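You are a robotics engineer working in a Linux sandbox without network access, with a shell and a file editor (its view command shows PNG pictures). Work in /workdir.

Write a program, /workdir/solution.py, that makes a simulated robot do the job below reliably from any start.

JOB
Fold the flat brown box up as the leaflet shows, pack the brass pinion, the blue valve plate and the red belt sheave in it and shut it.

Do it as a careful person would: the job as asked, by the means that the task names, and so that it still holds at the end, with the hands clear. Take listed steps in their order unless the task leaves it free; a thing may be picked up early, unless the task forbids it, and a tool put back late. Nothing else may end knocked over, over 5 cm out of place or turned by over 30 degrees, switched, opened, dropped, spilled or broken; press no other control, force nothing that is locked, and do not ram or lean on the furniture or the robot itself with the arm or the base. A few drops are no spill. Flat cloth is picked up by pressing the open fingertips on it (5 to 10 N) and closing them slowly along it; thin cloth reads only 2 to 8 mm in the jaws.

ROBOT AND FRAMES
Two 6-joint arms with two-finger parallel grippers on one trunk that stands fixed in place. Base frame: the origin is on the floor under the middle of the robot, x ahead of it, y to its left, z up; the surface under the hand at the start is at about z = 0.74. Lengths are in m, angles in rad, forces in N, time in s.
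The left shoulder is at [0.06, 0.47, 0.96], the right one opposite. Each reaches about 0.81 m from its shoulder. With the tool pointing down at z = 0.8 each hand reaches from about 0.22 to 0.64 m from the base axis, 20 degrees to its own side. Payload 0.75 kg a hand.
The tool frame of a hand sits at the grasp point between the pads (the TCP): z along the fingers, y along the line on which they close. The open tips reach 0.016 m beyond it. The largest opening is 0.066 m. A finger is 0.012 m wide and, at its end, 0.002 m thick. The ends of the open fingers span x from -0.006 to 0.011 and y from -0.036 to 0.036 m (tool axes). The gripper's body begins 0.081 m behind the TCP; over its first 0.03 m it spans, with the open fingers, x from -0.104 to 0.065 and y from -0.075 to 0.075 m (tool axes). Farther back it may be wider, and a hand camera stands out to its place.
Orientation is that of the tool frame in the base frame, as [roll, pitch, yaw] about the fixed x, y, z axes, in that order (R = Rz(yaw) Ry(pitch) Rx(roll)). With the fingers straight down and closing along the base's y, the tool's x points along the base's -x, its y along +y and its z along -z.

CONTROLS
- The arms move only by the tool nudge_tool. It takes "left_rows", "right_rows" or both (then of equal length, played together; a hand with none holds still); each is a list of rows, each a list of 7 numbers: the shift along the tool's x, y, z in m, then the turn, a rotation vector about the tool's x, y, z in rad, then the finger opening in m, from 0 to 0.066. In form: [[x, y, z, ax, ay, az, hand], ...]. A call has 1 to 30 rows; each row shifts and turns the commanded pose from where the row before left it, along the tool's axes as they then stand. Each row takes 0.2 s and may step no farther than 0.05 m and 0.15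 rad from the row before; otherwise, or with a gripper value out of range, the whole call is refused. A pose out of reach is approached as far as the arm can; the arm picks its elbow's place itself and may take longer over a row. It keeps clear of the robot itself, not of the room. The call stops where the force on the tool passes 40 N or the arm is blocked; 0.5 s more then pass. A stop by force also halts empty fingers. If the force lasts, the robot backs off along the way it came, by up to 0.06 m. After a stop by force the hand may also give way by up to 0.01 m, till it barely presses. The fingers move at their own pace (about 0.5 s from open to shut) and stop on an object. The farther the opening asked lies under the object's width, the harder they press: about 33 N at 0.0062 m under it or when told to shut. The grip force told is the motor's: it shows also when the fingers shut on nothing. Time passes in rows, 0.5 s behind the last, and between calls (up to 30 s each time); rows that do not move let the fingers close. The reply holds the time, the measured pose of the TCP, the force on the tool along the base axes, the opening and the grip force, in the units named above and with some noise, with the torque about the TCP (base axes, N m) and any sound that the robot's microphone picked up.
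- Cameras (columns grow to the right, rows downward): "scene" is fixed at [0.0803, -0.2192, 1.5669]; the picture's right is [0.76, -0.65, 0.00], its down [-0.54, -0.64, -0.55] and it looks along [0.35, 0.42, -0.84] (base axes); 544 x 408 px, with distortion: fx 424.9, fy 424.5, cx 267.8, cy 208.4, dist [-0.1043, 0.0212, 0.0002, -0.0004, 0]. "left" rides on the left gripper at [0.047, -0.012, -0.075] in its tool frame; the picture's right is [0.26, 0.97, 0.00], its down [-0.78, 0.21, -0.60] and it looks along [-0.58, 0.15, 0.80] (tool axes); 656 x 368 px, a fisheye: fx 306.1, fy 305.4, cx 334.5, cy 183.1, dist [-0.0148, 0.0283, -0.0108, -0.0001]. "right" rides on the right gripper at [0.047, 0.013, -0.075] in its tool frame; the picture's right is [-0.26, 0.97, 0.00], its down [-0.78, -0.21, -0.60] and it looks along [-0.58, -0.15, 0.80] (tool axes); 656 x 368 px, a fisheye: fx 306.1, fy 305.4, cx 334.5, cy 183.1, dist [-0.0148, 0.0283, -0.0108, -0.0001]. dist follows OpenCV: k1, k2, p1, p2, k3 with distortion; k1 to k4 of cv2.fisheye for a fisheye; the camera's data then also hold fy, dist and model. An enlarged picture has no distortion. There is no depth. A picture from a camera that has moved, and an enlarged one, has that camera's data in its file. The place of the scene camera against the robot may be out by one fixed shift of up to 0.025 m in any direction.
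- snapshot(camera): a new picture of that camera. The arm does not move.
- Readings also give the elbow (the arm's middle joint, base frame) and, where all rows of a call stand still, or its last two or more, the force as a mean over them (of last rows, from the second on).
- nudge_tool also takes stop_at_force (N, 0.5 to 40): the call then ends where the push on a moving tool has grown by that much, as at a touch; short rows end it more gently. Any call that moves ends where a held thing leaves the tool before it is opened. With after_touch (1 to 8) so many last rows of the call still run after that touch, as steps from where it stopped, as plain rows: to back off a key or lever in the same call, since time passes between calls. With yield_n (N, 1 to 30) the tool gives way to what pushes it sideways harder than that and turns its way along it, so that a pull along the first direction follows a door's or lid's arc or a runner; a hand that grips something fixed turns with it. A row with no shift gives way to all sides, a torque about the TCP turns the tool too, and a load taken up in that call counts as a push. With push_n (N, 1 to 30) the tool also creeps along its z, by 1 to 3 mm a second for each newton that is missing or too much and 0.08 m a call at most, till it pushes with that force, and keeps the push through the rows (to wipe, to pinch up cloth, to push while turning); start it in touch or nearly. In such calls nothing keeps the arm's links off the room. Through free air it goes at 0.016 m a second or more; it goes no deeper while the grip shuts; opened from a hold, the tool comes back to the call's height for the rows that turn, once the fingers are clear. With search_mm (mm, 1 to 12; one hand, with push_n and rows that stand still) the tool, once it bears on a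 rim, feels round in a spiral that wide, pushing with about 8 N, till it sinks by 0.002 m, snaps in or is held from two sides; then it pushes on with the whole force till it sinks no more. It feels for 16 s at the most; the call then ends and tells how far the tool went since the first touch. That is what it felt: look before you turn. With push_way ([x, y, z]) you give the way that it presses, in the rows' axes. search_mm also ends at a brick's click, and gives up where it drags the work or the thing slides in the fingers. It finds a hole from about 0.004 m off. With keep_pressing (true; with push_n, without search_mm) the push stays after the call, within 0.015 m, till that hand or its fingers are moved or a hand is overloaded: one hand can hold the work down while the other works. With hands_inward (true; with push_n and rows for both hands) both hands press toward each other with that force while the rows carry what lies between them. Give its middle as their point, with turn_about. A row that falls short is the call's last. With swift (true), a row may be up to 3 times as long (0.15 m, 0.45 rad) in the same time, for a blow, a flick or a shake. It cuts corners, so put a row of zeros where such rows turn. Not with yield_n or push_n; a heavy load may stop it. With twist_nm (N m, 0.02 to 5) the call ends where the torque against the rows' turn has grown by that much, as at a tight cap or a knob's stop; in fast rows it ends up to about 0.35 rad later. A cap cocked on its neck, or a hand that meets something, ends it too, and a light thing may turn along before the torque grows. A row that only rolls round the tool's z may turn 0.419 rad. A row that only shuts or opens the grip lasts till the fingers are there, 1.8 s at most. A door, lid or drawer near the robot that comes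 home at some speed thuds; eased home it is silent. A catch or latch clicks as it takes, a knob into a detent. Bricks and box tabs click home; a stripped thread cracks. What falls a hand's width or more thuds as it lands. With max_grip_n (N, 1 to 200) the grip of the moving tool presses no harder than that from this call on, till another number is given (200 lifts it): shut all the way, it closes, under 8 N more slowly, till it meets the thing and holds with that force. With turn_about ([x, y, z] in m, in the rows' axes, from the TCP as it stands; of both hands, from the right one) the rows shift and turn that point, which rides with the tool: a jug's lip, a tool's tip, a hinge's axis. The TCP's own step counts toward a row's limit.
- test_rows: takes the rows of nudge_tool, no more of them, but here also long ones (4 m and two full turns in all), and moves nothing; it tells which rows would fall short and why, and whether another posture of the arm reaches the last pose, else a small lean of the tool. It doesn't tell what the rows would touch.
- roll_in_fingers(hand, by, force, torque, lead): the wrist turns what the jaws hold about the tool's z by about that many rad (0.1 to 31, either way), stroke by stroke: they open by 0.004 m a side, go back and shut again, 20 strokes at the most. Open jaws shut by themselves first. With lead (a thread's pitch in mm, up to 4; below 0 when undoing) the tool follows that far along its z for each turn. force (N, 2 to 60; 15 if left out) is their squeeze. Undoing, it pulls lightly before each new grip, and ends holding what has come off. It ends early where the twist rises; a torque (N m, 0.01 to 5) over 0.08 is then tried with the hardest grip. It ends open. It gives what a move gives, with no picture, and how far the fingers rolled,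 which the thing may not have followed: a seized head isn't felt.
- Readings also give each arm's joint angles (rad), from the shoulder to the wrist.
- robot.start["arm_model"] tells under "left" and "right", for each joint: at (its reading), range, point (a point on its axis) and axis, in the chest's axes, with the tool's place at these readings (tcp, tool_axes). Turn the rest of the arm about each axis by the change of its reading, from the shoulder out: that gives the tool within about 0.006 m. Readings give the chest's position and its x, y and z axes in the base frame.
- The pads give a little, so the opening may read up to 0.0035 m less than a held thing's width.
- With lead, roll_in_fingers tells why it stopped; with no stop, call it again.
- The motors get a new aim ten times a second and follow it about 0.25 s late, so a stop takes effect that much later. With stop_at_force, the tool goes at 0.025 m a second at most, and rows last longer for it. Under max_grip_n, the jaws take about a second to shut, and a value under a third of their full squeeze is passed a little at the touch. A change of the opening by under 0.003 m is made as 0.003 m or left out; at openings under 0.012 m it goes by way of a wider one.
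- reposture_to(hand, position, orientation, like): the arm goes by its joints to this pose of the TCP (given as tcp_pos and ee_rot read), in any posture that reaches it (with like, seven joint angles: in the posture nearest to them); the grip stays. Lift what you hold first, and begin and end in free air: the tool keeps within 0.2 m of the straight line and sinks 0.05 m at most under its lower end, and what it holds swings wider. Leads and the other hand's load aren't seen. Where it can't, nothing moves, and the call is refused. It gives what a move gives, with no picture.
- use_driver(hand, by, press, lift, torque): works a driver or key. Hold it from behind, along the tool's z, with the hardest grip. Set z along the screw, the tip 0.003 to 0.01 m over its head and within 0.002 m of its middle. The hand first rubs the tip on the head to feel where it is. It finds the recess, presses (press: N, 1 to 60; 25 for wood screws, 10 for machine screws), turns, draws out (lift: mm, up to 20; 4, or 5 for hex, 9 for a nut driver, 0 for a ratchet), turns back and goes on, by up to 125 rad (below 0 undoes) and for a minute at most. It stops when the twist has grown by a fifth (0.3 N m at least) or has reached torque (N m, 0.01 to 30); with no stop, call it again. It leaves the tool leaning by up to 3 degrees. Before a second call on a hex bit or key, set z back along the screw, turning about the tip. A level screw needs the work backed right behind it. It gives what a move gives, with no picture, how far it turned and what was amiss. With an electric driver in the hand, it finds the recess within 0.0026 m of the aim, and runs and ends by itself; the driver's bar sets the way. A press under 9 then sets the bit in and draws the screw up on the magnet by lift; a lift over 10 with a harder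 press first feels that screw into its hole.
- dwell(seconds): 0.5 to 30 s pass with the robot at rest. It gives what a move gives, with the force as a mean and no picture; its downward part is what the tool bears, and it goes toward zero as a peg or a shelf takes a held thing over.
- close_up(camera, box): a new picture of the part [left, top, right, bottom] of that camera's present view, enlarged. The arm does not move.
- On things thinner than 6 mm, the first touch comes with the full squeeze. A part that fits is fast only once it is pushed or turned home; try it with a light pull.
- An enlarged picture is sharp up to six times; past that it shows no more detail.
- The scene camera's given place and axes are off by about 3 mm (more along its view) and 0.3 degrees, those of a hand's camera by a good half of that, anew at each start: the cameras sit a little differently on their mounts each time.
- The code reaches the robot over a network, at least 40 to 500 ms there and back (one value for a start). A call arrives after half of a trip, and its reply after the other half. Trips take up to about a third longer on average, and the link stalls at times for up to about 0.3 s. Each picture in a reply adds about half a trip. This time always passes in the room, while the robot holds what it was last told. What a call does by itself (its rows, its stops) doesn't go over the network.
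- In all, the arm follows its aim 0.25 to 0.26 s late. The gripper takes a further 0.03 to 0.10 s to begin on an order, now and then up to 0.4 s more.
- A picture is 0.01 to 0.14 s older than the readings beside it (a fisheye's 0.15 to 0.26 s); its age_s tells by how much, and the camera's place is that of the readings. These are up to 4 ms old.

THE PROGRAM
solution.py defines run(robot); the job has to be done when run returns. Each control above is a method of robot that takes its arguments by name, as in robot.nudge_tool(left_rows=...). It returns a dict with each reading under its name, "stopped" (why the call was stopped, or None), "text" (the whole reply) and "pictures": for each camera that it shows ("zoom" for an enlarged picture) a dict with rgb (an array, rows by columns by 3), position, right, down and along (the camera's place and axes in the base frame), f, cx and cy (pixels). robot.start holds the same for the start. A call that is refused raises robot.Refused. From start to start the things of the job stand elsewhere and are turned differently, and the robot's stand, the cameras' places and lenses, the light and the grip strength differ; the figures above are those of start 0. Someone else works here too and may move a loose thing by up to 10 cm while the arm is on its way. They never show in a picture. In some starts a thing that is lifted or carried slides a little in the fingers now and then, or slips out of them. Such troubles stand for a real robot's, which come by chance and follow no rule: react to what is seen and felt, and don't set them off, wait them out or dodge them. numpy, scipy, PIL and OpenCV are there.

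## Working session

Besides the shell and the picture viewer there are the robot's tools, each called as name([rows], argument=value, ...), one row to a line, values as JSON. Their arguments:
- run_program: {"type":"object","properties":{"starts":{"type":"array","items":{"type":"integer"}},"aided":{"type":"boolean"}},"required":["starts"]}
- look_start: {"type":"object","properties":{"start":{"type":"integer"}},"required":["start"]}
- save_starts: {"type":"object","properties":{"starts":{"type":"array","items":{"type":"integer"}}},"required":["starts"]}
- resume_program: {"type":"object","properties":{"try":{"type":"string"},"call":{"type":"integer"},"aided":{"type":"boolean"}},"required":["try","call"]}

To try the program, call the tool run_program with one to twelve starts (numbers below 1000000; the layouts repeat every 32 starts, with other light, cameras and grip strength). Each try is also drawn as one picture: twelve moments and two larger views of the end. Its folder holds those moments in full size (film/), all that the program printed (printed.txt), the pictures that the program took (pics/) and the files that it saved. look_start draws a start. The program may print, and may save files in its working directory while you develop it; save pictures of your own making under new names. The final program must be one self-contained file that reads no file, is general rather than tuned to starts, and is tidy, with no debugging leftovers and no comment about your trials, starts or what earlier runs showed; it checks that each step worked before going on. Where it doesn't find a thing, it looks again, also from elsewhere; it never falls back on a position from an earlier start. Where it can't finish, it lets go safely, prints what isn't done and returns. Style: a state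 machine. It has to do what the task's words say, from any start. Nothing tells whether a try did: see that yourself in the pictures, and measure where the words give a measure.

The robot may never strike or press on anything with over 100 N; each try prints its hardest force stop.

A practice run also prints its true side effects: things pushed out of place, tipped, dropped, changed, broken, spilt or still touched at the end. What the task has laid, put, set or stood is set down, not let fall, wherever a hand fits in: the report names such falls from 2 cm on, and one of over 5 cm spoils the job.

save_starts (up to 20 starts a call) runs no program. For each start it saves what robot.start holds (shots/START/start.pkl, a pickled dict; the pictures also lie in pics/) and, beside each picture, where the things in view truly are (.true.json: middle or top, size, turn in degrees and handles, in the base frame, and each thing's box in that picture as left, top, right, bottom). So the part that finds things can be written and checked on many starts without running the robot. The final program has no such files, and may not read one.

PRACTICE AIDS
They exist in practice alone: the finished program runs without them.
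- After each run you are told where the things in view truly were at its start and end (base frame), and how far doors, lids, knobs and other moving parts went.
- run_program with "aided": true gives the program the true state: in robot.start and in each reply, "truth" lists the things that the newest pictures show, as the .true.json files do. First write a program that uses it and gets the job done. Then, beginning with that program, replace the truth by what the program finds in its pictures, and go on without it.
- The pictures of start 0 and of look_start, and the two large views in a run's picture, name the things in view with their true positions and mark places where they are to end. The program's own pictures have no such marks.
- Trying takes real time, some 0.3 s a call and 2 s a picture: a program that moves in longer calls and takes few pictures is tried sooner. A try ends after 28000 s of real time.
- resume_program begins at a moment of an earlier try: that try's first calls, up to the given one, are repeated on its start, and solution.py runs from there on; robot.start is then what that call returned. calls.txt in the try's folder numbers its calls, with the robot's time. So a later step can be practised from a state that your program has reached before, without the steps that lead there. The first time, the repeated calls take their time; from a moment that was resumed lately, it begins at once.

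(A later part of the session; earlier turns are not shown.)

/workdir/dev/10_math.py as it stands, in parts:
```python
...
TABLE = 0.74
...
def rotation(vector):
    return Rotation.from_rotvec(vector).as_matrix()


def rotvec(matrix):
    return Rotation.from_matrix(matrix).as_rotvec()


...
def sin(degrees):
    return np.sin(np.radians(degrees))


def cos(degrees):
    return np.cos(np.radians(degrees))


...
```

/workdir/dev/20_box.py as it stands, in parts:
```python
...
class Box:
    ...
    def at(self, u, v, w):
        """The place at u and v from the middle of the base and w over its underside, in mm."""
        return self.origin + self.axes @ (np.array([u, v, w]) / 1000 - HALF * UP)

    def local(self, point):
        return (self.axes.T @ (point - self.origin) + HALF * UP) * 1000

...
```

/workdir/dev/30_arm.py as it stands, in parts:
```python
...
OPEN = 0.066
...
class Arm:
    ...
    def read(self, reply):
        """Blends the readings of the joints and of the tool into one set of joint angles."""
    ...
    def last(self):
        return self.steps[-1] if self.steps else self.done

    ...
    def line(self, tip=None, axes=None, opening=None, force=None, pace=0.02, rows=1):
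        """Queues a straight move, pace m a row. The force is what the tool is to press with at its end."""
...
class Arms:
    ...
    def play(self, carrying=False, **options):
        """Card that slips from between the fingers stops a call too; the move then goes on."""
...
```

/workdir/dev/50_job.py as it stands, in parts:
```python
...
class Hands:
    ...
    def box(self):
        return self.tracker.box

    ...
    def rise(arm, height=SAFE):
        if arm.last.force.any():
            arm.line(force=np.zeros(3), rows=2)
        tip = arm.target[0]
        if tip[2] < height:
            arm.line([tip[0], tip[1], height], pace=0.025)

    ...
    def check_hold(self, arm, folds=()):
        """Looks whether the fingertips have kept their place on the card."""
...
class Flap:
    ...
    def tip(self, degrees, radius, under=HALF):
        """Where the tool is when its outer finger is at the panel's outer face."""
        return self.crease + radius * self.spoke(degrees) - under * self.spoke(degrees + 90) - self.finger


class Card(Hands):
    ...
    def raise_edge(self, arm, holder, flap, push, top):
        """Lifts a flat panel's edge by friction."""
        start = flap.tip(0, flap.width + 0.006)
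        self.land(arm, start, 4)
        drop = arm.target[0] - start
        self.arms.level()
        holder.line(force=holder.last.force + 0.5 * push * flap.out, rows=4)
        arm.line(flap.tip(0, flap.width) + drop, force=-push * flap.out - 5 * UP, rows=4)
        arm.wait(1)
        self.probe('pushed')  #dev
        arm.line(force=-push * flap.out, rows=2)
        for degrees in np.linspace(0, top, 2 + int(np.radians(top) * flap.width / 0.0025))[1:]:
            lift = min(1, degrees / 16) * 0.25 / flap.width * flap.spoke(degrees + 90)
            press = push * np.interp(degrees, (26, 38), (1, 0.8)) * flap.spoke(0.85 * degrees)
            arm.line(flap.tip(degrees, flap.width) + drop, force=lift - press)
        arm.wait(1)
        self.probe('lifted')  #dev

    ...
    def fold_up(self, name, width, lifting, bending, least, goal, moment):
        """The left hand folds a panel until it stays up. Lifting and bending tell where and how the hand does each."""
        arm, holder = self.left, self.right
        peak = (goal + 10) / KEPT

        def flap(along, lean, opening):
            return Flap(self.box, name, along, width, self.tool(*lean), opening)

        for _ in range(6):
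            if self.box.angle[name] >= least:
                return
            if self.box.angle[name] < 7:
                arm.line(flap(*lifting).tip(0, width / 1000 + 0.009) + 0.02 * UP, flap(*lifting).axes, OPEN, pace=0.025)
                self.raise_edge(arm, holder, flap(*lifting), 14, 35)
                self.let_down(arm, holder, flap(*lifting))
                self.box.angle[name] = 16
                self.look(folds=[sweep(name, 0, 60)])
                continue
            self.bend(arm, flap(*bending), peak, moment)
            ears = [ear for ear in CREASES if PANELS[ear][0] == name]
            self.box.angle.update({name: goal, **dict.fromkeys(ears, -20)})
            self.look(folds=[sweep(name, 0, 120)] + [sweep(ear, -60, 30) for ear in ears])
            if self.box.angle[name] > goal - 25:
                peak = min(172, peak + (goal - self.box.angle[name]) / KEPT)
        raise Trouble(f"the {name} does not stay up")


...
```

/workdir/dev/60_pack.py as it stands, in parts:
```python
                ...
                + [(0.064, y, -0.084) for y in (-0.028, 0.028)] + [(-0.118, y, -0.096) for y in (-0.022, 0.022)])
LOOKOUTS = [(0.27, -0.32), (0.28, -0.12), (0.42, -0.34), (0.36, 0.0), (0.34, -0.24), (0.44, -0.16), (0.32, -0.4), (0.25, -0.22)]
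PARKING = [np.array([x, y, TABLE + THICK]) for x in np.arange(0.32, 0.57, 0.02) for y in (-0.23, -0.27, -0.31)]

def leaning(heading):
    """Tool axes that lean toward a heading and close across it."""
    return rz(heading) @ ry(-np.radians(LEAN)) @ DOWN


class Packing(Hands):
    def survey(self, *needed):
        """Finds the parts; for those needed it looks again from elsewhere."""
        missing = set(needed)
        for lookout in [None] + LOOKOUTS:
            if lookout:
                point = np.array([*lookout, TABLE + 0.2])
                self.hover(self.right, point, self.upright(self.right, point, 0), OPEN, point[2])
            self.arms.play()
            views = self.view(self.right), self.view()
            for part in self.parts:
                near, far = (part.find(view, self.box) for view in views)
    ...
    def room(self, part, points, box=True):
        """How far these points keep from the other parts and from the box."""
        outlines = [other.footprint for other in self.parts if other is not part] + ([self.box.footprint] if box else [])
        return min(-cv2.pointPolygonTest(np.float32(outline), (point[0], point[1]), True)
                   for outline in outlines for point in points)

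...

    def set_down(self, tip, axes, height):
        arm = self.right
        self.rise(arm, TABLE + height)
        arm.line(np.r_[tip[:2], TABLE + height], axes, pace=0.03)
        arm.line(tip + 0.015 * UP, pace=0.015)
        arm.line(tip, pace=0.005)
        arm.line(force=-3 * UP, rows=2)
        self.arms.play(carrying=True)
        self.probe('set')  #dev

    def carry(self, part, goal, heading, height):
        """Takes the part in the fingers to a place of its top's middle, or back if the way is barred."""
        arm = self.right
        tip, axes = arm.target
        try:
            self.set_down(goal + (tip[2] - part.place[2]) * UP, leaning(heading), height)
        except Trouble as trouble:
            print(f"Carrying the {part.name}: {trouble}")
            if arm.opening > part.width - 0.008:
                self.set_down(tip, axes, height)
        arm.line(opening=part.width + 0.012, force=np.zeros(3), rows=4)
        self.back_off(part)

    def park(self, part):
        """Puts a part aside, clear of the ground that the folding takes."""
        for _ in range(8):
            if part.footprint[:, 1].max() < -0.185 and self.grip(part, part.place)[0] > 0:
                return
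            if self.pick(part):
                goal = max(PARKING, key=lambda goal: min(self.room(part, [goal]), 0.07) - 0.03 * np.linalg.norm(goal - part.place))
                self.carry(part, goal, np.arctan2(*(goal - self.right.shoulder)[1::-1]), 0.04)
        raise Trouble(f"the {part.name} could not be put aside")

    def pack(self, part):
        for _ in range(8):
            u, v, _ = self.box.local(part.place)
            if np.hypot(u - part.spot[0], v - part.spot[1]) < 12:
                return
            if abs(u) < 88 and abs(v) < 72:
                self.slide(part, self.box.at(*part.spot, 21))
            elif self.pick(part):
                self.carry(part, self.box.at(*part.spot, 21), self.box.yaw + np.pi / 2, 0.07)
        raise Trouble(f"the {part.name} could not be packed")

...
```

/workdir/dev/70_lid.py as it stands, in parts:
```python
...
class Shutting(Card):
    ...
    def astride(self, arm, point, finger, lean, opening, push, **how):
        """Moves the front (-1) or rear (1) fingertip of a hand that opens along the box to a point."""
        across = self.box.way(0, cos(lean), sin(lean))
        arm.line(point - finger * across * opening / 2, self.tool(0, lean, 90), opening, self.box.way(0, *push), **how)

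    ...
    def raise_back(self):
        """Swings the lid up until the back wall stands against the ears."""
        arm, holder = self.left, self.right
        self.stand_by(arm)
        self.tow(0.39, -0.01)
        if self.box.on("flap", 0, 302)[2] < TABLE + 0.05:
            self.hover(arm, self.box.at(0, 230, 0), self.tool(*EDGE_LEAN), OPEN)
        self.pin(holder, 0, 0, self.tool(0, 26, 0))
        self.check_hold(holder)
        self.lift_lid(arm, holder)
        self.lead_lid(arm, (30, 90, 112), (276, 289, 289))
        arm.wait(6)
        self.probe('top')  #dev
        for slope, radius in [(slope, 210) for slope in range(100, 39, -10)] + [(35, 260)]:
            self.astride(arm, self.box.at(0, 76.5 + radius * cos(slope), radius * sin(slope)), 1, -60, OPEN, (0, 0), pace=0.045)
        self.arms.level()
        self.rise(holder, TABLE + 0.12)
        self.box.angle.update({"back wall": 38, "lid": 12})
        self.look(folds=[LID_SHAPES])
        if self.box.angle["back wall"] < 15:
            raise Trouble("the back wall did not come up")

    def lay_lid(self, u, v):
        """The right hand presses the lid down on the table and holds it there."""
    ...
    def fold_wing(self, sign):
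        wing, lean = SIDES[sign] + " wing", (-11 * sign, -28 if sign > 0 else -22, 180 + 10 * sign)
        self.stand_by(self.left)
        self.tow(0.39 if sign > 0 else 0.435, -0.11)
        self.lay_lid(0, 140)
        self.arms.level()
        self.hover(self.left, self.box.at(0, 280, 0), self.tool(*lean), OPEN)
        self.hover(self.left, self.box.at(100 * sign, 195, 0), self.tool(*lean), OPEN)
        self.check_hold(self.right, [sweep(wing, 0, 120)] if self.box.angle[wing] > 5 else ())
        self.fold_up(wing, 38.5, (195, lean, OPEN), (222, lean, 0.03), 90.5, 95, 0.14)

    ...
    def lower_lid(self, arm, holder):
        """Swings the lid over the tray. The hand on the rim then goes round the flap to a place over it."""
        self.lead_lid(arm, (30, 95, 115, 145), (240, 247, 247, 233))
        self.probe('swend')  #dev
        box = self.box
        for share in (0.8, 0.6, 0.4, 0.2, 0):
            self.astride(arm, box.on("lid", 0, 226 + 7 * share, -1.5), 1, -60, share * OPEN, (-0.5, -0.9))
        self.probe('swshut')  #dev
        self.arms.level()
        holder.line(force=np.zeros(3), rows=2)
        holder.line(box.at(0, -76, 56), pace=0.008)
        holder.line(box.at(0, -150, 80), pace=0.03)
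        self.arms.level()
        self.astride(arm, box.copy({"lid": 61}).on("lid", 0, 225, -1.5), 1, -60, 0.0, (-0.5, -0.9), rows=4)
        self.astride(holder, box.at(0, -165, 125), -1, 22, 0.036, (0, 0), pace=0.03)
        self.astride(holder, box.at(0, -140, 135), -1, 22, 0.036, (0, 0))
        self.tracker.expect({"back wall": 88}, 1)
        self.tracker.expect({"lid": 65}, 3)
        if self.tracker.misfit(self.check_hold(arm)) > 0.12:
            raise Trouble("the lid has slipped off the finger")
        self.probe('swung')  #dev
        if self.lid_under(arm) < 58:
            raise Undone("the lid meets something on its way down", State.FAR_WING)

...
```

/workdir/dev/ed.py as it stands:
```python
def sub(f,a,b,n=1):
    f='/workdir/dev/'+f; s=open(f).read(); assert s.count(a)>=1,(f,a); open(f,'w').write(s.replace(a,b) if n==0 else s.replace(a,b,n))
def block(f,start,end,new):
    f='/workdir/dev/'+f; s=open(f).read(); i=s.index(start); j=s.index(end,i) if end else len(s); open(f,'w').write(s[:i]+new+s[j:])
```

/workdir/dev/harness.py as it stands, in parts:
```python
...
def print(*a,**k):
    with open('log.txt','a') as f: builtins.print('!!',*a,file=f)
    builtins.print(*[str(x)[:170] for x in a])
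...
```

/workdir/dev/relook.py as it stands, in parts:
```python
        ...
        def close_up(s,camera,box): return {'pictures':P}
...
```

```bash
cd /workdir && python3 - <<'E'
exec(open('dev/ed.py').read())
sub('70_lid.py','self.lay_lid(0, 140)','self.lay_lid(0, 148 if sign > 0 else 140)')
sub('50_job.py','holder.last.force + 0.5 * push * flap.out','holder.last.force + 0.65 * push * flap.out')
sub('50_job.py','''        for _ in range(6):
            if self.box.angle[name] >= least:''','''        for _ in range(8):
            if self.box.angle[name] >= least:''')
E
for r in runs/093_*; do echo "${r#runs/}: "; awk '/## call.*BACK_WALL/{f=1} /## call.*PACK/{f=0} f' $r/log.txt | tail -n 3 | cut -c1-170; awk '/## call.*SHUT/{f=1} f' $r/log.txt | grep -A8 -B1 swung | grep -v '!!' | cut -c1-170;  done
```

```text
093_start0: 
look 164 [391, 205, 59] m0.01 t=336 d[ 2 -1]0 @[0.388, -0.009]0 L=32/6
   top BW=83 @=[0.388, -0.009]0 | l [-2 -2 228] e[-2 -1 -3] F[-4 6 1] g65.8 | r [-1 -2 3] e[-1 -2 -2] F[5 4 24] g0.0
look 170 [384, 198, 70] m0.00 t=352 d[ 3 -3]-0 @[0.388, -0.009]0 fFE=90/87 BW=35/35 L=32/13
look 283 [367, 60, 83] m0.01 t=595 d[ 2 -1]0 @[0.392, -0.012]0 IW=92/92 BW=91/90 L=61/62
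   swung WT=87 IW=92 BW=91 L=61 @=[0.392, -0.012]0 | l [-2 -14 98] e[-2 -2 -1] F[-4 6 3] g0.0 | r [-2 -123 142] e[-2 0 0] F[-5 -5 -1] g36.0
   in L=77 FL=108 | l [1 78 33] e[1 -1 1] F[-1 8 0] g0.0 | r [-1 -46 64] e[-1 1 -1] F[-2 -6 4] g36.7
look 290 [514, 669, 428] m0.00 t=614 d[ 3 -1]0 @[0.393, -0.013]0 fBE=90/93 BW=87/87 L=95/90 FL=84/87(4)
   shut [    0.  -478. -2368. -4350. -6497. -8578.]
093_start1: 
look 191 [318, 203, 39] m0.00 t=374 d[ 2 -5]0 @[0.386, -0.003]0 L=9/6
   top BW=85 @=[0.386, -0.003]0 | l [-3 -1 226] e[-3 0 -5] F[-5 7 1] g65.6 | r [-2 0 4] e[-1 0 -1] F[0 0 29] g0.0
look 197 [544, 219, 93] m0.00 t=390 d[ 1 -6]0 @[0.386, -0.003]0 BW=35/35 L=9/13
look 310 [395, 46, 157] m0.02 t=638 d[ 1 -4]-0 @[0.396, -0.009]0 BW=91/90 L=62/62
   swung WT=90 IW=89 BW=91 L=62 @=[0.396, -0.009]0 | l [-1 -13 95] e[-1 -1 -3] F[-5 6 4] g0.0 | r [-1 -123 142] e[-1 -1 0] F[-6 -4 0] g36.0
   in BW=87 L=81 FL=105 | l [2 78 30] e[2 -1 -2] F[1 7 -3] g0.0 | r [-1 -46 65] e[-1 1 0] F[1 -3 4] g36.7
look 317 [164, 639, 354] m0.00 t=657 d[ 2 -5]-0 @[0.396, -0.008]0 BW=87/87 L=95/90 FL=84/87(4)
   shut [    0.  -569. -2219. -3962. -5824. -7755.]
093_start10: 
look 173 [437, 202, 51] m0.04 t=403 d[ 1 -4]-0 @[0.391, -0.006]0 L=7/5
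   top BW=84 L=30 @=[0.391, -0.006]0 | l [-2 -3 226] e[-2 -1 -5] F[-5 4 2] g66.0 | r [-1 1 3] e[-1 1 -1] F[5 5 25] g0.0
look 179 [460, 289, 42] m0.00 t=421 d[ 2 -6]-0 @[0.391, -0.006]0 BW=35/35 L=14/14
look 292 [461, 76, 181] m0.01 t=715 d[ 0 -5]-1 @[0.397, -0.01]0 BW=91/90 L=63/64
   swung WT=86 BW=91 L=63 @=[0.397, -0.01]0 | l [-2 -14 95] e[-2 -1 -3] F[-4 5 3] g0.0 | r [-1 -124 140] e[-1 -1 -1] F[-6 -5 0] g36.0
   in BW=86 L=82 FL=104 @=[0.397, -0.014]-1 | l [1 79 31] e[1 0 -1] F[-4 9 -1] g0.0 | r [1 -46 65] e[1 1 0] F[2 -4 4] g37.2
look 299 [527, 617, 478] m0.00 t=736 d[ 1 -5]0 @[0.398, -0.013]-1 fBE=90/91 BW=87/87 L=95/89 FL=84/88(4)
   shut [    0.  -308. -2035. -3763. -5547. -7361.]
093_start13: 
look 169 [315, 201, 61] m0.00 t=352 d[0 2]0 @[0.388, -0.01]0 nFE=90/85 L=5/5
   top BW=89 L=24 @=[0.388, -0.01]0 | l [0 -1 225] e[0 0 -6] F[-6 6 0] g65.9 | r [-2 -2 4] e[-1 -1 0] F[-2 -3 25] g0.0
look 175 [125, 220, 96] m0.00 t=369 d[-1  2]-0 @[0.388, -0.01]1 BW=37/37 L=10/10
look 291 [273, 17, 165] m0.01 t=616 d[1 2]-0 @[0.393, -0.015]0 IW=91/92 BW=91/90 L=63/72
   swung WT=88 IW=91 BW=91 L=63 @=[0.393, -0.015]0 | l [0 -14 93] e[1 -1 -5] F[-6 4 4] g0.0 | r [-2 -124 143] e[-1 -1 1] F[-6 -5 0] g36.0
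   in BW=87 L=80 FL=105 | l [2 78 30] e[2 -1 -2] F[-4 9 0] g0.0 | r [0 -46 66] e[0 1 0] F[1 -3 4] g36.5
look 298 [553, 531, 413] m0.00 t=636 d[0 3]1 @[0.394, -0.017]-1 BW=88/86 L=95/90 FL=85/86(4)
   shut [     0.   -565.  -3353.  -6293.  -9242. -12156.]
093_start3: 
look 179 [366, 199, 70] m0.01 t=354 d[-5  1]-0 @[0.399, -0.012]0 L=8/6
   top WT=87 BW=86 @=[0.399, -0.012]0 | l [-1 -1 224] e[-1 0 -7] F[-6 8 0] g65.5 | r [-3 -1 4] e[-2 -1 -1] F[1 2 25] g0.0
look 185 [227, 234, 97] m0.00 t=370 d[-6  0]0 @[0.4, -0.012]0 nFE=90/84 BW=36/35 L=8/13
look 298 [420, 52, 190] m0.02 t=615 d[-7  1]0 @[0.403, -0.013]0 nBE=90/89 BW=91/90 L=62/62
   swung IW=92 BW=91 L=62 @=[0.403, -0.013]0 | l [3 -10 95] e[1 1 -4] F[-5 6 6] g0.0 | r [ 2 -122 141] e[0 -1 -1] F[-6 -6 0] g36.0
   in BW=86 L=82 FL=99 | l [0 80 31] e[0 1 -1] F[-4 9 -2] g0.0 | r [0 -46 68] e[0 1 2] F[1 -4 4] g37.2
look 305 [449, 628, 441] m0.00 t=634 d[-5  2]0 @[0.403, -0.014]0 BW=87/87 L=95/90 FL=84/86(4)
   shut [     0.   -865.  -3565.  -6285.  -9116. -11875.]
093_start5: 
look 176 [329, 207, 55] m0.00 t=383 d[3 3]-0 @[0.388, -0.012]0 L=6/7
   top BW=87 L=27 @=[0.388, -0.012]0 | l [-1 -2 227] e[-1 -1 -4] F[-5 6 1] g65.9 | r [-2 -1 5] e[-1 -1 0] F[1 1 27] g0.0
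look 182 [310, 211, 107] m0.00 t=400 d[1 1]-0 @[0.389, -0.011]0 BW=36/36 L=11/11
093_start7: 
look 167 [318, 199, 19] m0.00 t=342 d[0 2]0 @[0.389, -0.011]0 L=30/6
   top BW=86 @=[0.389, -0.011]1 | l [-2 -1 225] e[-2 0 -6] F[-6 6 1] g65.9 | r [-1 -2 4] e[0 -1 -1] F[5 5 24] g0.0
look 173 [217, 220, 63] m0.03 t=358 d[-1  1]-0 @[0.389, -0.011]1 BW=36/35 L=30/12
look 289 [390, 67, 186] m0.00 t=602 d[-1  1]-0 @[0.396, -0.015]0 nBE=90/90 BW=90/89 L=63/65
   swung fBE=90 WT=84 IW=95 BW=90 L=63 @=[0.396, -0.015]0 | l [-1 -13 94] e[-1 0 -4] F[-5 4 3] g0.0 | r [ 1 -124 143] e[1 -1 1] F[-6 -5 0] g36.0
   in BW=88 L=79 FL=102 | l [-3 79 30] e[-3 0 -2] F[-4 9 -1] g0.0 | r [0 -47 66] e[0 0 0] F[0 -4 5] g36.9
look 296 [514, 554, 347] m0.01 t=621 d[1 3]-0 @[0.397, -0.017]0 fS=90/89 BW=87/88 L=95/89 FL=84/85(4)
   shut [     0.   -838.  -3684.  -6568.  -9465. -12305.]
093_start8: 
look 186 [263, 202, 43] m0.00 t=428 d[1 2]-0 @[0.391, -0.01]0 L=6/5
   top BW=89 L=24 @=[0.391, -0.01]0 | l [-3 -2 225] e[-3 -1 -5] F[-7 6 1] g65.5 | r [-2 0 4] e[-1 0 0] F[2 1 27] g0.0
look 192 [207, 203, 92] m0.00 t=446 d[1 1]-0 @[0.391, -0.01]0 BW=38/37 L=10/10
look 347 [401, 40, 182] m0.01 t=844 d[1 2]0 @[0.392, -0.014]-1 BW=91/90 L=62/63
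   swung WT=87 IW=92 BW=91 L=62 @=[0.392, -0.014]-1 | l [-1 -15 95] e[-1 -2 -3] F[-5 6 3] g0.0 | r [ 0 -123 141] e[-1 0 -1] F[-6 -5 0] g36.0
   in fBE=90 BW=86 L=83 FL=104 | l [2 79 30] e[2 0 -2] F[-4 8 -3] g0.0 | r [0 -46 66] e[0 1 0] F[3 -3 5] g37.2
look 354 [452, 513, 412] m0.00 t=866 d[1 2]0 @[0.392, -0.014]-1 fBE=89/92 BW=87/86 L=95/90 FL=84/86(4)
   shut [     0.   -717.  -3269.  -5975.  -8425. -10550.]
093_start9: 
look 168 [358, 200, 77] m0.00 t=388 d[0 0]0 @[0.389, -0.011]0 L=8/5
   top BW=87 @=[0.389, -0.011]0 | l [-3 -4 224] e[-3 -2 -7] F[-6 7 2] g65.8 | r [-1 1 4] e[-1 1 -1] F[2 3 25] g0.0
look 174 [255, 125, 104] m0.00 t=406 d[ 1 -1]0 @[0.389, -0.011]0 BW=37/37 L=8/11
look 294 [445, 57, 93] m0.01 t=701 d[0 0]-0 @[0.394, -0.012]0 BW=91/90 L=62/63
   swung WT=89 IW=90 BW=91 L=62 @=[0.394, -0.012]0 | l [0 -12 95] e[-1 -1 -3] F[-4 5 5] g0.0 | r [-1 -123 141] e[-2 -2 -1] F[-6 -5 0] g36.1
   in BW=88 L=79 FL=109 | l [0 79 31] e[0 0 -1] F[-3 10 -1] g0.0 | r [-1 -45 64] e[-1 2 -1] F[1 -4 4] g36.8
look 301 [324, 649, 289] m0.00 t=723 d[ 0 -1]1 @[0.394, -0.013]-1 nS=90/89 BW=88/84 L=95/94 FL=84/85(4)
   shut [     0.   -528.  -2643.  -5197.  -7789. -10382.]
```

```bash
cd /workdir && grep -B6 -A8 "Carrying" runs/093_start1/log.txt | cut -c1-190
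```

```text
  seen 34 brass [0.319, -0.123] 0.00 0.43 | blue [0.551, -0.138] 0.88[ 2 -7]-1 0.81[ 2 -9]-1 | red [0.48, -0.099] 0.00 0.46
   shut @=[0.405, 0.091]23 | r [49 -270  3] e[-1 -1 -3] F[-6 -2 2] g39.6
   set  | r [20 -353  8] e[-3 -3 2] F[-8 0 10] g39.6
  seen 39 brass [0.319, -0.123] 0.23 0.44 | blue [0.556, -0.228] 0.87[-4 -9]-1 0.81[ 2 -9]-4 | red [0.48, -0.099] 0.78[-3 -8] 0.45
  seen 42 brass [0.319, -0.123] 0.91[ 1 -8] 0.43 | blue [0.556, -0.228] 0.46 0.81[ 2 -9]-4 | red [0.48, -0.099] 0.78[ 1 -8] 0.45
   shut  | r [-162 -167  6] e[-2 -1 0] F[-3 -2 2] g45.7
!! Carrying the brass pinion: a move was cut short: stopped in row 5 (right hand): the held thing left the tool; the commanded pose is now the measured one
  seen 47 brass [0.316, -0.122] 0.85[ -1 -10] 0.45 | blue [0.556, -0.228] 0.26 0.80[  2 -10]-4 | red [0.48, -0.099] 0.88[-1 -9] 0.45
  seen 50 brass [0.316, -0.122] 0.90[ 1 -8] 0.44 | blue [0.556, -0.228] 0.30 0.80[ 2 -9]-4 | red [0.48, -0.099] 0.78[-1 -8] 0.46
   shut  | r [-168 -166  2] e[-5 -2 -4] F[-4 -2 5] g45.7
   set  | r [-201 -262  2] e[-2 -3 -4] F[1 -1 2] g45.7
  seen 55 brass [0.323, -0.223] 0.90[-2 -9] 0.44 | blue [0.556, -0.228] 0.62[-3 -7]-10 0.81[ 2 -9]-4 | red [0.48, -0.099] 0.86[-2 -9] 0.46
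  seen 58 brass [0.323, -0.223] 0.48 0.45 | blue [0.556, -0.228] 0.89[ 1 -7]-1 0.79[ 2 -9]-4 | red [0.48, -0.099] 0.88[ 2 -7] 0.46
   shut  | r [-3 -206  2] e[-2 -2 -4] F[-1 0 2] g48.3
   set  | r [-92 -304  1] e[-4 0 -5] F[-1 1 4] g48.3
```

```bash
cd /workdir && grep -l "Carrying\|held thing left" runs/*/log.txt | while read f; do echo $f; awk '/^## call/{s=$4} /Carrying/{print "   ",s,$0}' $f | cut -c1-130; done; ls runs/093_start1 | grep -v "^d_\|^state"
```

```text
runs/084_start3/log.txt
    CLEAR !! Carrying the red belt sheave: a move was cut short: stopped in row 6 (right hand): the held thing left the tool; the 
runs/093_start1/log.txt
    CLEAR !! Carrying the brass pinion: a move was cut short: stopped in row 5 (right hand): the held thing left the tool; the com
calls.txt
film
film.png
log.txt
pics
printed.txt
solution.py
```

```bash
cd /workdir && ls *.png *.jpg 2>/dev/null; ls runs/001_*/pics | head -20; sed -n 120,310p dev/40_sight.py
```

```text
    def expect(self, angles, spread):
        """Sets creases to these angles, give or take so many degrees."""
        self.box.angle.update(angles)
        self.forget([FOLDS.start + CREASES.index(crease) for crease in angles], np.radians(spread))

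    def doubt(self, crease):
        index = FOLDS.start + CREASES.index(crease)
        return np.degrees(np.sqrt(self.covariance[index, index]))

    def apply(self, change):
        self.box.origin = self.box.origin + change[:3]
        self.box.axes = rotation(change[3:6]) @ self.box.axes
        for crease, turn in zip(CREASES, change[FOLDS]):
            self.box.angle[crease] += np.degrees(turn)
        for arm in self.arms.both:
            arm.offset = arm.offset + change[JOINTS[arm.name]]
            arm.shift = arm.shift + change[SHIFT[arm.name]]
        for camera in MOUNT:
            self.mount[camera] = self.mount[camera] + change[MOUNT[camera]]

    def influence(self, view, points, panels, gradient):
        """How each unknown changes a pixel measure that has this gradient at these points of the box."""
        wrench = np.c_[gradient, np.cross(points, gradient)]
        rows = np.zeros((len(points), BLUR.stop))
        rows[:, BOX] = wrench @ twist(self.box.origin, np.eye(3))
        for index, crease in enumerate(CREASES):
            _, pivot, axis, _ = PANELS[crease]
            axis = self.box.frame(crease)[0] @ [*axis, 0]
            rows[:, FOLDS.start + index] = wrench @ np.r_[np.cross(self.box.on(crease, *pivot), axis), axis]
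        rows[:, FOLDS] *= CARRIES[panels]
        rows[:, MOUNT[view.camera]] = rows[:, BLUR] = -wrench @ twist(view.eye, view.axes)
        if view.arm:
            tip, _, jacobian = view.arm.chain(view.q + view.arm.offset)
            rows[:, JOINTS[view.camera]] = -wrench @ twist(tip, np.eye(3)) @ jacobian
            rows[:, SHIFT[view.camera]] = -gradient
        return rows

    def outline(self, view):
        """The points where the box should stand against the background, and the picture's normal there."""
        frames = [self.box.frame(name) for name in NAMES]
        axes, shifts = np.array([f[0] for f in frames])[EDGE_PANEL], np.array([f[1] for f in frames])[EDGE_PANEL]
        points = np.einsum("nij,nj->ni", axes, EDGE_POINT) + shifts
        outward, face = np.einsum("nij,nj->ni", axes, EDGE_NORMAL), axes[:, :, 2]
        rays = points - view.eye
        corner = np.sign((rays * face).sum(1) * (rays * outward).sum(1))[:, None]
        points = points - corner * HALF * face
        rays = points - view.eye
        across = unit(np.cross(rays, np.cross(face, outward)))
        across *= np.sign((across * (outward - corner * face)).sum(1))[:, None]
        margin = 3 * np.linalg.norm(rays, axis=1)[:, None] / view.picture["f"]
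        free = (self.box.cast(view.eye, rays + across * margin)[0] < 0) & (rays @ view.axes[:, 2] > 0.01)
        points, across, tangent = points[free], across[free], np.cross(face, outward)[free]
        pixels = view.project(points)
        slopes = np.stack([(view.project(points + step) - pixels) * 1e5 for step in np.eye(3) / 1e5], 2)
        normal = unit(np.einsum("nij,nj->ni", slopes, tangent)[:, ::-1] * (1, -1) + 1e-9)
        gradient = np.einsum("ni,nij->nj", normal, slopes)
        sign = np.sign((gradient * across).sum(1))[:, None]
        return points, EDGE_PANEL[free], pixels, normal * sign, gradient * sign

    @staticmethod
    def edges(view, pixels, normal, reach):
        """How far along each normal the card gives way to the background, and where it does so at all."""
        steps = np.arange(-np.ceil(reach.max()) - 4, np.ceil(reach.max()) + 4.1, 0.5)
        line = pixels[:, None] + steps[None, :, None] * normal[:, None]
        contrast, card, warmth, bright = (view.sample(image, line) for image in (
            view.rgb[..., 0] - view.rgb[..., 2], view.card, view.warmth, view.bright))
        fall = np.nan_to_num(contrast[:, 5:-7] - contrast[:, 7:-5])
        near = np.abs(steps[6:-6]) / reach[:, None]
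        lit = bright[:, 12:] / (bright[:, :-12] + 1)
        behind = (warmth[:, 12:] < -0.04) & (lit > 0.3) | (warmth[:, 12:] < 0.12) & (lit > 0.55)
        fits = (card[:, :-12] > 0.5) & behind & (near <= 1)
        score = np.where(fits, fall * (1 - 0.5 * near), 0)
        each, best = np.arange(len(pixels)), np.clip(score.argmax(1), 1, score.shape[1] - 2)
        a, b, c = fall[each, best - 1], fall[each, best], fall[each, best + 1]
        return steps[6:-6][best] + 0.25 * np.clip((a - c) / (a - 2 * b + c - 1e-6), -1, 1), score[each, best] > 4

    def known(self, degrees):
        """The panels whose creases are known that well."""
        return [name for name in NAMES if all(self.doubt(crease) < degrees for crease in carried_by(name))]

    def stencil(self, box, eye, cell):
        """The box's shadow on the table round its middle, as cast from the eye, with a rim of the other sign."""
        known, middle = self.known(10), 90
        sure, whole = np.zeros((2, 2 * middle + 1, 2 * middle + 1), np.uint8)
        for name in NAMES:
            axes, shift = box.frame(name)
            rays = np.array(PANELS[name][3]) / 1000 @ axes[:, :2].T + shift - eye
            stretch = 1 / np.maximum(rays[:, 2:] / (box.origin[2] - eye[2]), 0.1)
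            corners = (eye + rays * stretch - box.origin)[:, 1::-1] / cell + middle
            for image in (sure, whole) if name in known and stretch.max() < 1.3 else (whole,):
                cv2.fillPoly(image, [np.int32(corners * 16)], 1, shift=4)
        return sure.astype(np.float32) - (cv2.dilate(sure, np.ones((9, 9))) > whole)

    def search(self, views, turn, reach, shape=()):
        """The place near the present one where the box covers most card, and how many square m of it."""
        cell, best, box = 0.004, (-np.inf, None), self.box.copy(shape)
        plans = [view.plan(view.card.astype(np.float32) - view.table, TABLE + 2 * HALF, cell) for view in views]
        places = AREA[0] + cell * np.moveaxis(np.indices(plans[0].shape), 0, -1)
        too_far = np.linalg.norm(places - self.box.origin[:2], axis=-1) > reach
        for yaw in self.box.yaw + np.radians(np.arange(-turn, turn, 3)):
            box.axes = rz(yaw)
            score = sum(cv2.filter2D(plan, -1, self.stencil(box, view.eye, cell), borderType=cv2.BORDER_CONSTANT)
                        for view, plan in zip(views, plans)) * cell ** 2 - too_far
            if score.max() > best[0]:
                best = score.max(), Box(*places.reshape(-1, 2)[score.argmax()], yaw)
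        return best[1], best[0]

    def relocate(self, views, guesses):
        """Searches for the box in its present shape and in a sample of the guesses at it."""
        shapes = [{}] + guesses[::max(1, len(guesses) // 9)]
        seen, area = max((self.search(views, 45, 0.16, shape) for shape in shapes), key=lambda match: match[1])
        if area < 0.012:
            raise Trouble("the box is out of sight")
        self.box.origin, self.box.axes = seen.origin, seen.axes
        self.loosen(12, 4)

    @staticmethod
    def cover(view, box, names):
        """Where in the picture these panels are."""
        image = np.zeros(view.card.shape, np.uint8)
        for name in names:
            axes, shift = box.frame(name)
            pixels = view.project(EDGE_POINT[EDGE_PANEL == NAMES.index(name)] @ axes.T + shift)
            cv2.fillPoly(image, [np.int32(np.clip(pixels, -2000, 2000) * 16)], 1, shift=4)
        return image > 0

    def scan(self, views, guesses):
        """For each guess at some creases: by how many square mm the panels on them cover more card than table."""
        moved = [name for name in NAMES if guesses[0].keys() & carried_by(name)]
        scores = np.zeros(len(guesses))
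        for view in views:
            free = ~self.cover(view, self.box, [name for name in NAMES if name not in moved])
            pixel = 1000 * np.linalg.norm(self.box.on(moved[0], *PANELS[moved[0]][3][0]) - view.eye) / view.picture["f"]
            evidence = (view.card.astype(np.float32) - view.table) * free * pixel ** 2
            scores += [evidence[self.cover(view, self.box.copy(guess), moved)].sum() for guess in guesses]
        return scores

    def misfit(self, views):
        """The share of table among what shows where the box should be."""
        covers = [self.cover(view, self.box, self.known(5)) for view in views]
        table, card = np.sum([(view.table[on].sum(), view.card[on].sum()) for view, on in zip(views, covers)], 0)
        return table / (table + card + 1)

    def leap(self, view, seen):
        """The likeliest change of the unknowns that puts the box where a search saw it."""
        spots = [(u, v, 3) for u in (-90, 90) for v in (-120, 0, 120, 240)]
        points, goals = (np.array([box.at(*spot) for spot in spots]) for box in (self.box, seen))
        rows, misses = [], []
        for point, goal in zip(points, goals):
            ray = unit(goal - view.eye)
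            across = np.eye(3) - np.outer(ray, ray)
            rows.append(self.influence(view, np.array([point] * 3), [0] * 3, across))
            misses.append(across @ (goal - point))
        rows, misses = np.vstack(rows), np.concatenate(misses)
        gain = self.covariance @ rows.T
        return gain @ np.linalg.solve(rows @ gain + 0.008 ** 2 * np.eye(len(rows)), misses)

    def update(self, view, wide=False):
        """Fits the model to a picture. Returns how many points of its outline lie on an edge there."""
        view.correct(self.mount[view.camera])
        seen, area = self.search([view], 18, 0.1) if wide else (None, 0)
        self.forget(list(range(BLUR.start, BLUR.stop)), [0.0003] * 3 + [0.0015] * 3)
        prior = self.covariance + 1e-14 * np.eye(BLUR.stop)
        information, change = np.linalg.inv(prior), self.leap(view, seen) if area > 0.023 else np.zeros(BLUR.stop)
        self.apply(change)
        for limit in (30, 30, 20, 12, 8, 5, 3, 2.5):
            view.correct(self.mount[view.camera] + change[BLUR])
            points, panels, pixels, normal, gradient = self.outline(view)
            rows = self.influence(view, points, panels, gradient)
            reach = np.clip(3 * np.sqrt(((rows @ prior) * rows).sum(1)), 2.5, limit)
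            miss, found = self.edges(view, pixels, normal, reach) if len(points) else (reach, reach < 0)
            if found.sum() < 12:
                self.apply(-change)
                return 0
            rows, miss, step = rows[found], miss[found], np.zeros(BLUR.stop)
            for floor in (max(0.5, limit / 4), max(0.5, limit / 8), 0.5, 0.5, 0.5):
                left = miss - rows @ step
                scale = max(floor, 1.5 * np.median(np.abs(left)))
                weight = 0.25 / (scale ** 2 + left ** 2)
                total = information + rows.T @ (rows * weight[:, None])
                step = np.linalg.solve(total, rows.T @ (weight * miss) - information @ change)
            self.apply(step)
            change = change + step
        self.covariance = np.linalg.inv(total)
        view.correct(self.mount[view.camera] + change[BLUR])
        return int((np.abs(miss - rows @ step) < 1.0).sum())ls: cannot access 'runs/001_*/pics': No such file or directory
```

```bash
cd /workdir && ls runs | head -5; ls runs/$(ls runs | head -1)/pics/*.png runs/$(ls runs | head -1)/*.png
```

```text
002_start2
003_start2
004_start2
005_start14
006_start14
runs/002_start2/film.pngls: cannot access 'runs/002_start2/pics/*.png': No such file or directory
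```

```bash
cd /workdir && cat > solution.py <<'E'
def run(robot):
    robot.close_up(camera="scene", box=[240,10,500,205])
E
```

```text
(no output)
```

run_program(starts=[5], aided=true)

```text
start 5: the program ran to its end; ended at 0 s after 1 calls; force stops 0; side effects: none; picture: runs/094_start5/film.png
truly, at the start (base frame, m): flat brown box middle [0.503, 0.198, 0.741], turned 3.0 degrees; brass pinion middle [0.339, -0.046, 0.749], turned -150.0 degrees; flat brown box inside top [0.503, 0.2, 0.743], turned 3.0 degrees; blue valve plate middle [0.48, -0.083, 0.749], turned -146.0 degrees; red belt sheave middle [0.397, -0.179, 0.749], turned -103.0 degrees; flat brown box left front ear middle [0.394, 0.091, 0.741], turned to -0.0 degrees (shut 90.0, open 0.0); flat brown box left side middle [0.389, 0.193, 0.741], turned to 0.0 degrees (shut 90.0, open 0.0); flat brown box inner wall middle [0.51, 0.048, 0.741], turned to 0.0 degrees (shut 90.0, open 0.0); flat brown box wall top middle [0.509, 0.073, 0.741], turned to -0.0 degrees (shut 90.0, open 0.0); flat brown box left back ear middle [0.384, 0.292, 0.741], turned to 0.0 degrees (shut 90.0, open 0.0); flat brown box front wall middle [0.507, 0.099, 0.741], turned to -0.0 degrees (shut 90.0, open 0.0); flat brown box back wall middle [0.498, 0.298, 0.741], turned to -0.0 degrees (shut 90.0, open 0.0); flat brown box left lid wing middle [0.389, 0.389, 0.741], turned to 0.0 degrees (shut 90.0, open 0.0)
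truly, at the end (base frame, m): flat brown box middle [0.503, 0.198, 0.741], turned 3.0 degrees; brass pinion middle [0.339, -0.046, 0.749], turned -150.0 degrees; flat brown box inside top [0.503, 0.2, 0.743], turned 3.0 degrees; blue valve plate middle [0.48, -0.083, 0.749], turned -146.0 degrees; red belt sheave middle [0.397, -0.179, 0.749], turned -103.0 degrees; flat brown box left front ear middle [0.394, 0.091, 0.741], turned to -0.0 degrees (shut 90.0, open 0.0); flat brown box left side middle [0.389, 0.193, 0.741], turned to 0.0 degrees (shut 90.0, open 0.0); flat brown box inner wall middle [0.51, 0.048, 0.741], turned to 0.0 degrees (shut 90.0, open 0.0); flat brown box wall top middle [0.509, 0.073, 0.741], turned to -0.0 degrees (shut 90.0, open 0.0); flat brown box left back ear middle [0.384, 0.292, 0.741], turned to 0.0 degrees (shut 90.0, open 0.0); flat brown box front wall middle [0.507, 0.099, 0.741], turned to -0.0 degrees (shut 90.0, open 0.0); flat brown box back wall middle [0.498, 0.298, 0.741], turned to -0.0 degrees (shut 90.0, open 0.0); flat brown box left lid wing middle [0.389, 0.389, 0.741], turned to 0.0 degrees (shut 90.0, open 0.0)
truly, parts that move: flat brown box left front ear turns from 90 (shut) to 0 (open) degrees: -0 at the start, -0 to -0 on the way, -0 at the end; flat brown box left side turns from 90 (shut) to 0 (open) degrees: 0 at the start, 0 to 0 on the way, 0 at the end; flat brown box inner wall turns from 90 (shut) to 0 (open) degrees: 0 at the start, 0 to 0 on the way, 0 at the end; flat brown box wall top turns from 90 (shut) to 0 (open) degrees: -0 at the start, -0 to -0 on the way, -0 at the end; flat brown box left back ear turns from 90 (shut) to 0 (open) degrees: 0 at the start, 0 to 0 on the way, 0 at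 the end; flat brown box front wall turns from 90 (shut) to 0 (open) degrees: -0 at the start, -0 to -0 on the way, -0 at the end; flat brown box back wall turns from 90 (shut) to 0 (open) degrees: -0 at the start, -0 to -0 on the way, -0 at the end; flat brown box left lid wing turns from 90 (shut) to 0 (open) degrees: 0 at the start, 0 to 0 on the way, 0 at the end
```

```bash
cd /workdir && cp runs/094_start5/pics/*zoom.png dev/leaflet.png && python3 -c "
from PIL import Image; print(Image.open('dev/leaflet.png').size)"
```

```text
(544, 410)
```

View /workdir/dev/leaflet.png

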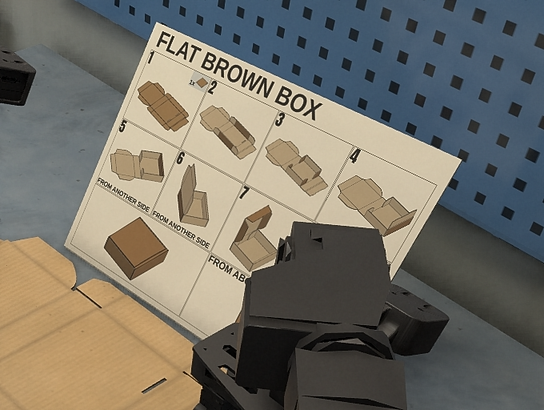

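```bash
cd /workdir && python3 - <<'E'
exec(open('dev/ed.py').read())
sub('60_pack.py','''    def set_down(self, tip, axes, height):
        arm = self.right
        self.rise(arm, TABLE + height)
        arm.line(np.r_[tip[:2], TABLE + height], axes, pace=0.03)
''','''    def set_down(self, tip, axes):
        """Takes the held part there: low over the table, and higher only at the tray's walls."""
        arm = self.right
        start, was = arm.target
        over_box = 0.07 if self.box.angle["far side"] > 45 else 0.04
        for share in np.linspace(0, 1, 2 + int(np.linalg.norm(tip - start) / 0.028)):
            point = start + share * (tip - start)
            apart = max(np.abs(self.box.local(point)[:2]) - (92, 77))
            point[2] = TABLE + np.interp(apart, (65, 95), (over_box, 0.04))
            arm.line(point, was @ rotation(share * rotvec(was.T @ axes)), pace=0.03)
''')
sub('60_pack.py','def carry(self, part, goal, heading, height):','def carry(self, part, goal, heading):')
sub('60_pack.py','leaning(heading), height)','leaning(heading))')
sub('60_pack.py','self.set_down(tip, axes, height)','self.set_down(tip, axes)')
sub('60_pack.py','[1::-1]), 0.04)','[1::-1]))')
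sub('60_pack.py','np.pi / 2, 0.07)','np.pi / 2)')
sub('60_pack.py','''class Packing(Hands):
''','''class Packing(Hands):
    """Finding, taking and placing the parts, with the right hand."""

''')
sub('60_pack.py','''                goal = max(PARKING, key=lambda goal: min(self.room(part, [goal]), 0.07) - 0.03 * np.linalg.norm(goal - part.place))
''','''                goal = max(PARKING, key=worth)
''')
sub('60_pack.py','''that the folding takes."""
''','''that the folding takes."""
        def worth(goal):
            return min(self.room(part, [goal]), 0.07) - 0.03 * np.linalg.norm(goal - part.place)

''')
sub('70_lid.py','self.check_hold(arm)) > 0.12','self.check_hold(arm)) > 0.1')
E
dev/final; awk 'length>125{print FILENAME":"FNR": "length}' solution.py; grep -n "probe\|note(\|found(\|fits =\|#dev\|halted\|entered" solution.py; python3 - <<'E'
import re,ast
s=open('/workdir/solution.py').read(); t=ast.parse(s)
names={n.name for n in ast.walk(t) if isinstance(n,(ast.FunctionDef,ast.ClassDef))}|{n.id for n in ast.walk(t) if isinstance(n,ast.Name) and isinstance(n.ctx,ast.Store)}|{n.attr for n in ast.walk(t) if isinstance(n,ast.Attribute) and isinstance(n.ctx,ast.Store)}|{n.arg for n in ast.walk(t) if isinstance(n,ast.arg)}
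print([n for n in names if len(re.findall(r'\b'+n+r'\b',s))<2])
E
grep -n "options" solution.py; grep -n "play(.\+)" solution.py; cat dev/20_box.py; sed -n 26,60p dev/10_math.py
```

```text
1764 solution.py
python3.13: No module named pyflakes
solution.py:1288: 128
solution.py:1549: 128
311:        probes = [self.chain(first.q + (q - first.q) * share) for share in np.linspace(0, 1, 9)]
313:                               for a, b in zip(probes, probes[1:])))
596:        fits = (card[:, :-12] > 0.5) & behind & (near <= 1)
[]
377:    def play(self, carrying=False, **options):
389:            self.take(self.robot.nudge_tool(**rows, **options))
377:    def play(self, carrying=False, **options):
1410:        self.arms.play(carrying=True)


# The blank: outlines in mm in the frame of its base (u across, v toward the lid, w up)

HALF = 0.0015
SIDE = [(91.5, -75), (136.5, -75), (136.5, 75), (91.5, 75)]
FRONT_EAR = [(94, -73.5), (94, -133), (125, -133), (135, -113), (135, -73.5)]
BACK_EAR = [(94, 73.5), (135, 73.5), (135, 105), (125, 125.5), (94, 125.5)]
WING = [(86, 127.5), (92, 129), (98, 132), (107, 140.5), (116, 152.5), (124.5, 168), (124.5, 244), (86, 258)]


def mirrored(outline):
    return [(-u, v) for u, v in outline[::-1]]


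def symmetric(half):
    return half + mirrored(half)


# name: parent, a point on the crease, the axis about which it folds up, outline
PANELS = {
    "base": (None, (0, 0), (0, 0), symmetric([(91.5, -76.5), (91.5, 76.5)])),
    "far side": ("base", (91.5, 0), (0, -1), SIDE),
    "near side": ("base", (-91.5, 0), (0, 1), mirrored(SIDE)),
    "far front ear": ("far side", (0, -73.5), (-1, 0), FRONT_EAR),
    "near front ear": ("near side", (0, -73.5), (-1, 0), mirrored(FRONT_EAR)),
    "far back ear": ("far side", (0, 73.5), (1, 0), BACK_EAR),
    "near back ear": ("near side", (0, 73.5), (1, 0), mirrored(BACK_EAR)),
    "front wall": ("base", (0, -76.5), (-1, 0), symmetric([(93, -123), (93, -83), (91.5, -76.5)])),
    "wall top": ("front wall", (0, -121.5), (-1, 0), symmetric([(88.5, -128.2), (88.5, -121.5)])),
    "inner wall": ("wall top", (0, -128.2), (-1, 0),
                   symmetric([(33, -172.5), (34, -176), (66, -176), (67, -172.5), (85.5, -172.5), (88.5, -128.2)])),
    "back wall": ("base", (0, 76.5), (1, 0), symmetric([(91.5, 76.5), (91.5, 123)])),
    "lid": ("back wall", (0, 121.5), (1, 0), symmetric([(88, 121.5), (88, 266.5)])),
    "far wing": ("lid", (86, 0), (0, -1), WING),
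    "near wing": ("lid", (-86, 0), (0, 1), mirrored(WING)),
    "flap": ("lid", (0, 265), (1, 0), symmetric([(83, 265), (71, 302)])),
}
NAMES = list(PANELS)
CREASES = NAMES[1:]


def carried_by(name):
    """The creases between a panel and the base."""
    return [] if name == "base" else [name] + carried_by(PANELS[name][0])


def outline_samples(spacing=3.0):
    rows = []
    for index, name in enumerate(NAMES):
        corners = np.array(PANELS[name][3], float)
        for a, b in zip(corners, np.roll(corners, -1, 0)):
            length = np.linalg.norm(b - a)
            t = (b - a) / length
            rows += [(index, *(a + t * s), t[1], -t[0]) for s in np.arange(2, length - 1.9, spacing)]
    rows = np.array(rows)
    flat = np.zeros(len(rows))
    return rows[:, 0].astype(int), np.c_[rows[:, 1:3] / 1000, flat], np.c_[rows[:, 3:], flat]


def panel_raster(name):
    """The panel drawn at two pixels a mm, with the middle of the base at row 400 and column 300."""
    image = np.zeros((1040, 600), np.uint8)
    cv2.fillPoly(image, [np.int32((np.array(PANELS[name][3]) * 2 + (300, 400)) * 16)], 1, shift=4)
    return image.astype(bool)


EDGE_PANEL, EDGE_POINT, EDGE_NORMAL = outline_samples()
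RASTERS = [panel_raster(name) for name in NAMES]
CARRIES = np.array([[crease in carried_by(name) for crease in CREASES] for name in NAMES])


class Box:
    """Where the box is and how far each crease is folded (degrees)."""

    def __init__(self, x=0.0, y=0.0, yaw=0.0):
        self.origin = np.array([x, y, TABLE + HALF])
        self.axes = rz(yaw)
        self.angle = dict.fromkeys(CREASES, 0.0)

    @property
    def yaw(self):
        return np.arctan2(self.axes[1, 0], self.axes[0, 0])

    @property
    def footprint(self):
        corners = [self.on(name, *corner)[:2] for name in NAMES for corner in PANELS[name][3]]
        return cv2.convexHull(np.float32(corners))[:, 0]

    def copy(self, angles=()):
        other = Box()
        other.origin, other.axes, other.angle = self.origin.copy(), self.axes.copy(), {**self.angle, **dict(angles)}
        return other

    def frame(self, name):
        """Rotation and shift that take a panel from the flat blank to its place."""
        if name == "base":
            return self.axes, self.origin
        parent, pivot, axis, _ = PANELS[name]
        axes, shift = self.frame(parent)
        pivot = np.array([*pivot, 0]) / 1000
        turned = axes @ rotation(np.array([*axis, 0]) * np.radians(self.angle[name]))
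        return turned, shift + (axes - turned) @ pivot

    def at(self, u, v, w):
        """The place at u and v from the middle of the base and w over its underside, in mm."""
        return self.origin + self.axes @ (np.array([u, v, w]) / 1000 - HALF * UP)

    def local(self, point):
        return (self.axes.T @ (point - self.origin) + HALF * UP) * 1000

    def way(self, u, v, w):
        return self.axes @ np.array([u, v, w], float)

    def on(self, name, u, v, w=0.0):
        """The place of a point of the blank, w mm off the panel's middle toward its inner face."""
        axes, shift = self.frame(name)
        return shift + axes @ np.array([u, v, w]) / 1000

    def cast(self, eye, rays):
        """For each ray from the eye: the nearest panel that it hits (or -1) and how far along the ray."""
        hit, depth = np.full(len(rays), -1), np.full(len(rays), np.inf)
        for index, name in enumerate(NAMES):
            axes, shift = self.frame(name)
            start, way = axes.T @ (eye - shift), rays @ axes
            for height in (-HALF, 0, HALF):
                far = (height - start[2]) / (way[:, 2] + 1e-12)
                cell = np.rint(np.clip((start[:2] + way[:, :2] * far[:, None]) * 2000 + (300, 400), 0, (599, 1039)))
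                met = RASTERS[index][cell[:, 1].astype(int), cell[:, 0].astype(int)] & (far > 0) & (far < depth)
                hit[met], depth[met] = index, far[met]
        return hit, depth
def rotation(vector):
    return Rotation.from_rotvec(vector).as_matrix()


def rotvec(matrix):
    return Rotation.from_matrix(matrix).as_rotvec()


def rz(a):
    c, s = np.cos(a), np.sin(a)
    return np.array([[c, -s, 0], [s, c, 0], [0, 0, 1.0]])


def ry(a):
    c, s = np.cos(a), np.sin(a)
    return np.array([[c, 0, s], [0, 1.0, 0], [-s, 0, c]])


def sin(degrees):
    return np.sin(np.radians(degrees))


def cos(degrees):
    return np.cos(np.radians(degrees))


def wrap(a):
    return (a + np.pi) % (2 * np.pi) - np.pi


def tool_axes(along, closing):
    """Tool orientation with the fingers along one direction, closing as nearly as may be along the other."""
    z = unit(along)
    y = unit(closing - z * np.dot(closing, z))
    return np.stack([np.cross(y, z), y, z], 1)
```

```bash
cd /workdir && sed -n '1288p;1549p' solution.py; python3 - <<'E'
exec(open('dev/ed.py').read())
sub('30_arm.py','def play(self, carrying=False, **options):','def play(self, carrying=False):')
sub('30_arm.py','nudge_tool(**rows, **options)','nudge_tool(**rows)')
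sub('60_pack.py','(0.36, 0.0), (0.34, -0.24)','(0.36, 0.0),\n            (0.34, -0.24)')
sub('70_lid.py','''            self.astride(arm, self.box.at(0, 76.5 + radius * cos(slope), radius * sin(slope)), 1, -60, OPEN, (0, 0), pace=0.045)
''','''            spot = self.box.at(0, 76.5 + radius * cos(slope), radius * sin(slope))
            self.astride(arm, spot, 1, -60, OPEN, (0, 0), pace=0.045)
''')
E
dev/final 2>&1 | head -1; mkdir -p dev/old/c11 && cp dev/[1-8]*.py dev/old/c11/
```

```text
LOOKOUTS = [(0.27, -0.32), (0.28, -0.12), (0.42, -0.34), (0.36, 0.0), (0.34, -0.24), (0.44, -0.16), (0.32, -0.4), (0.25, -0.22)]
            self.astride(arm, self.box.at(0, 76.5 + radius * cos(slope), radius * sin(slope)), 1, -60, OPEN, (0, 0), pace=0.045)
1766 solution.py
```

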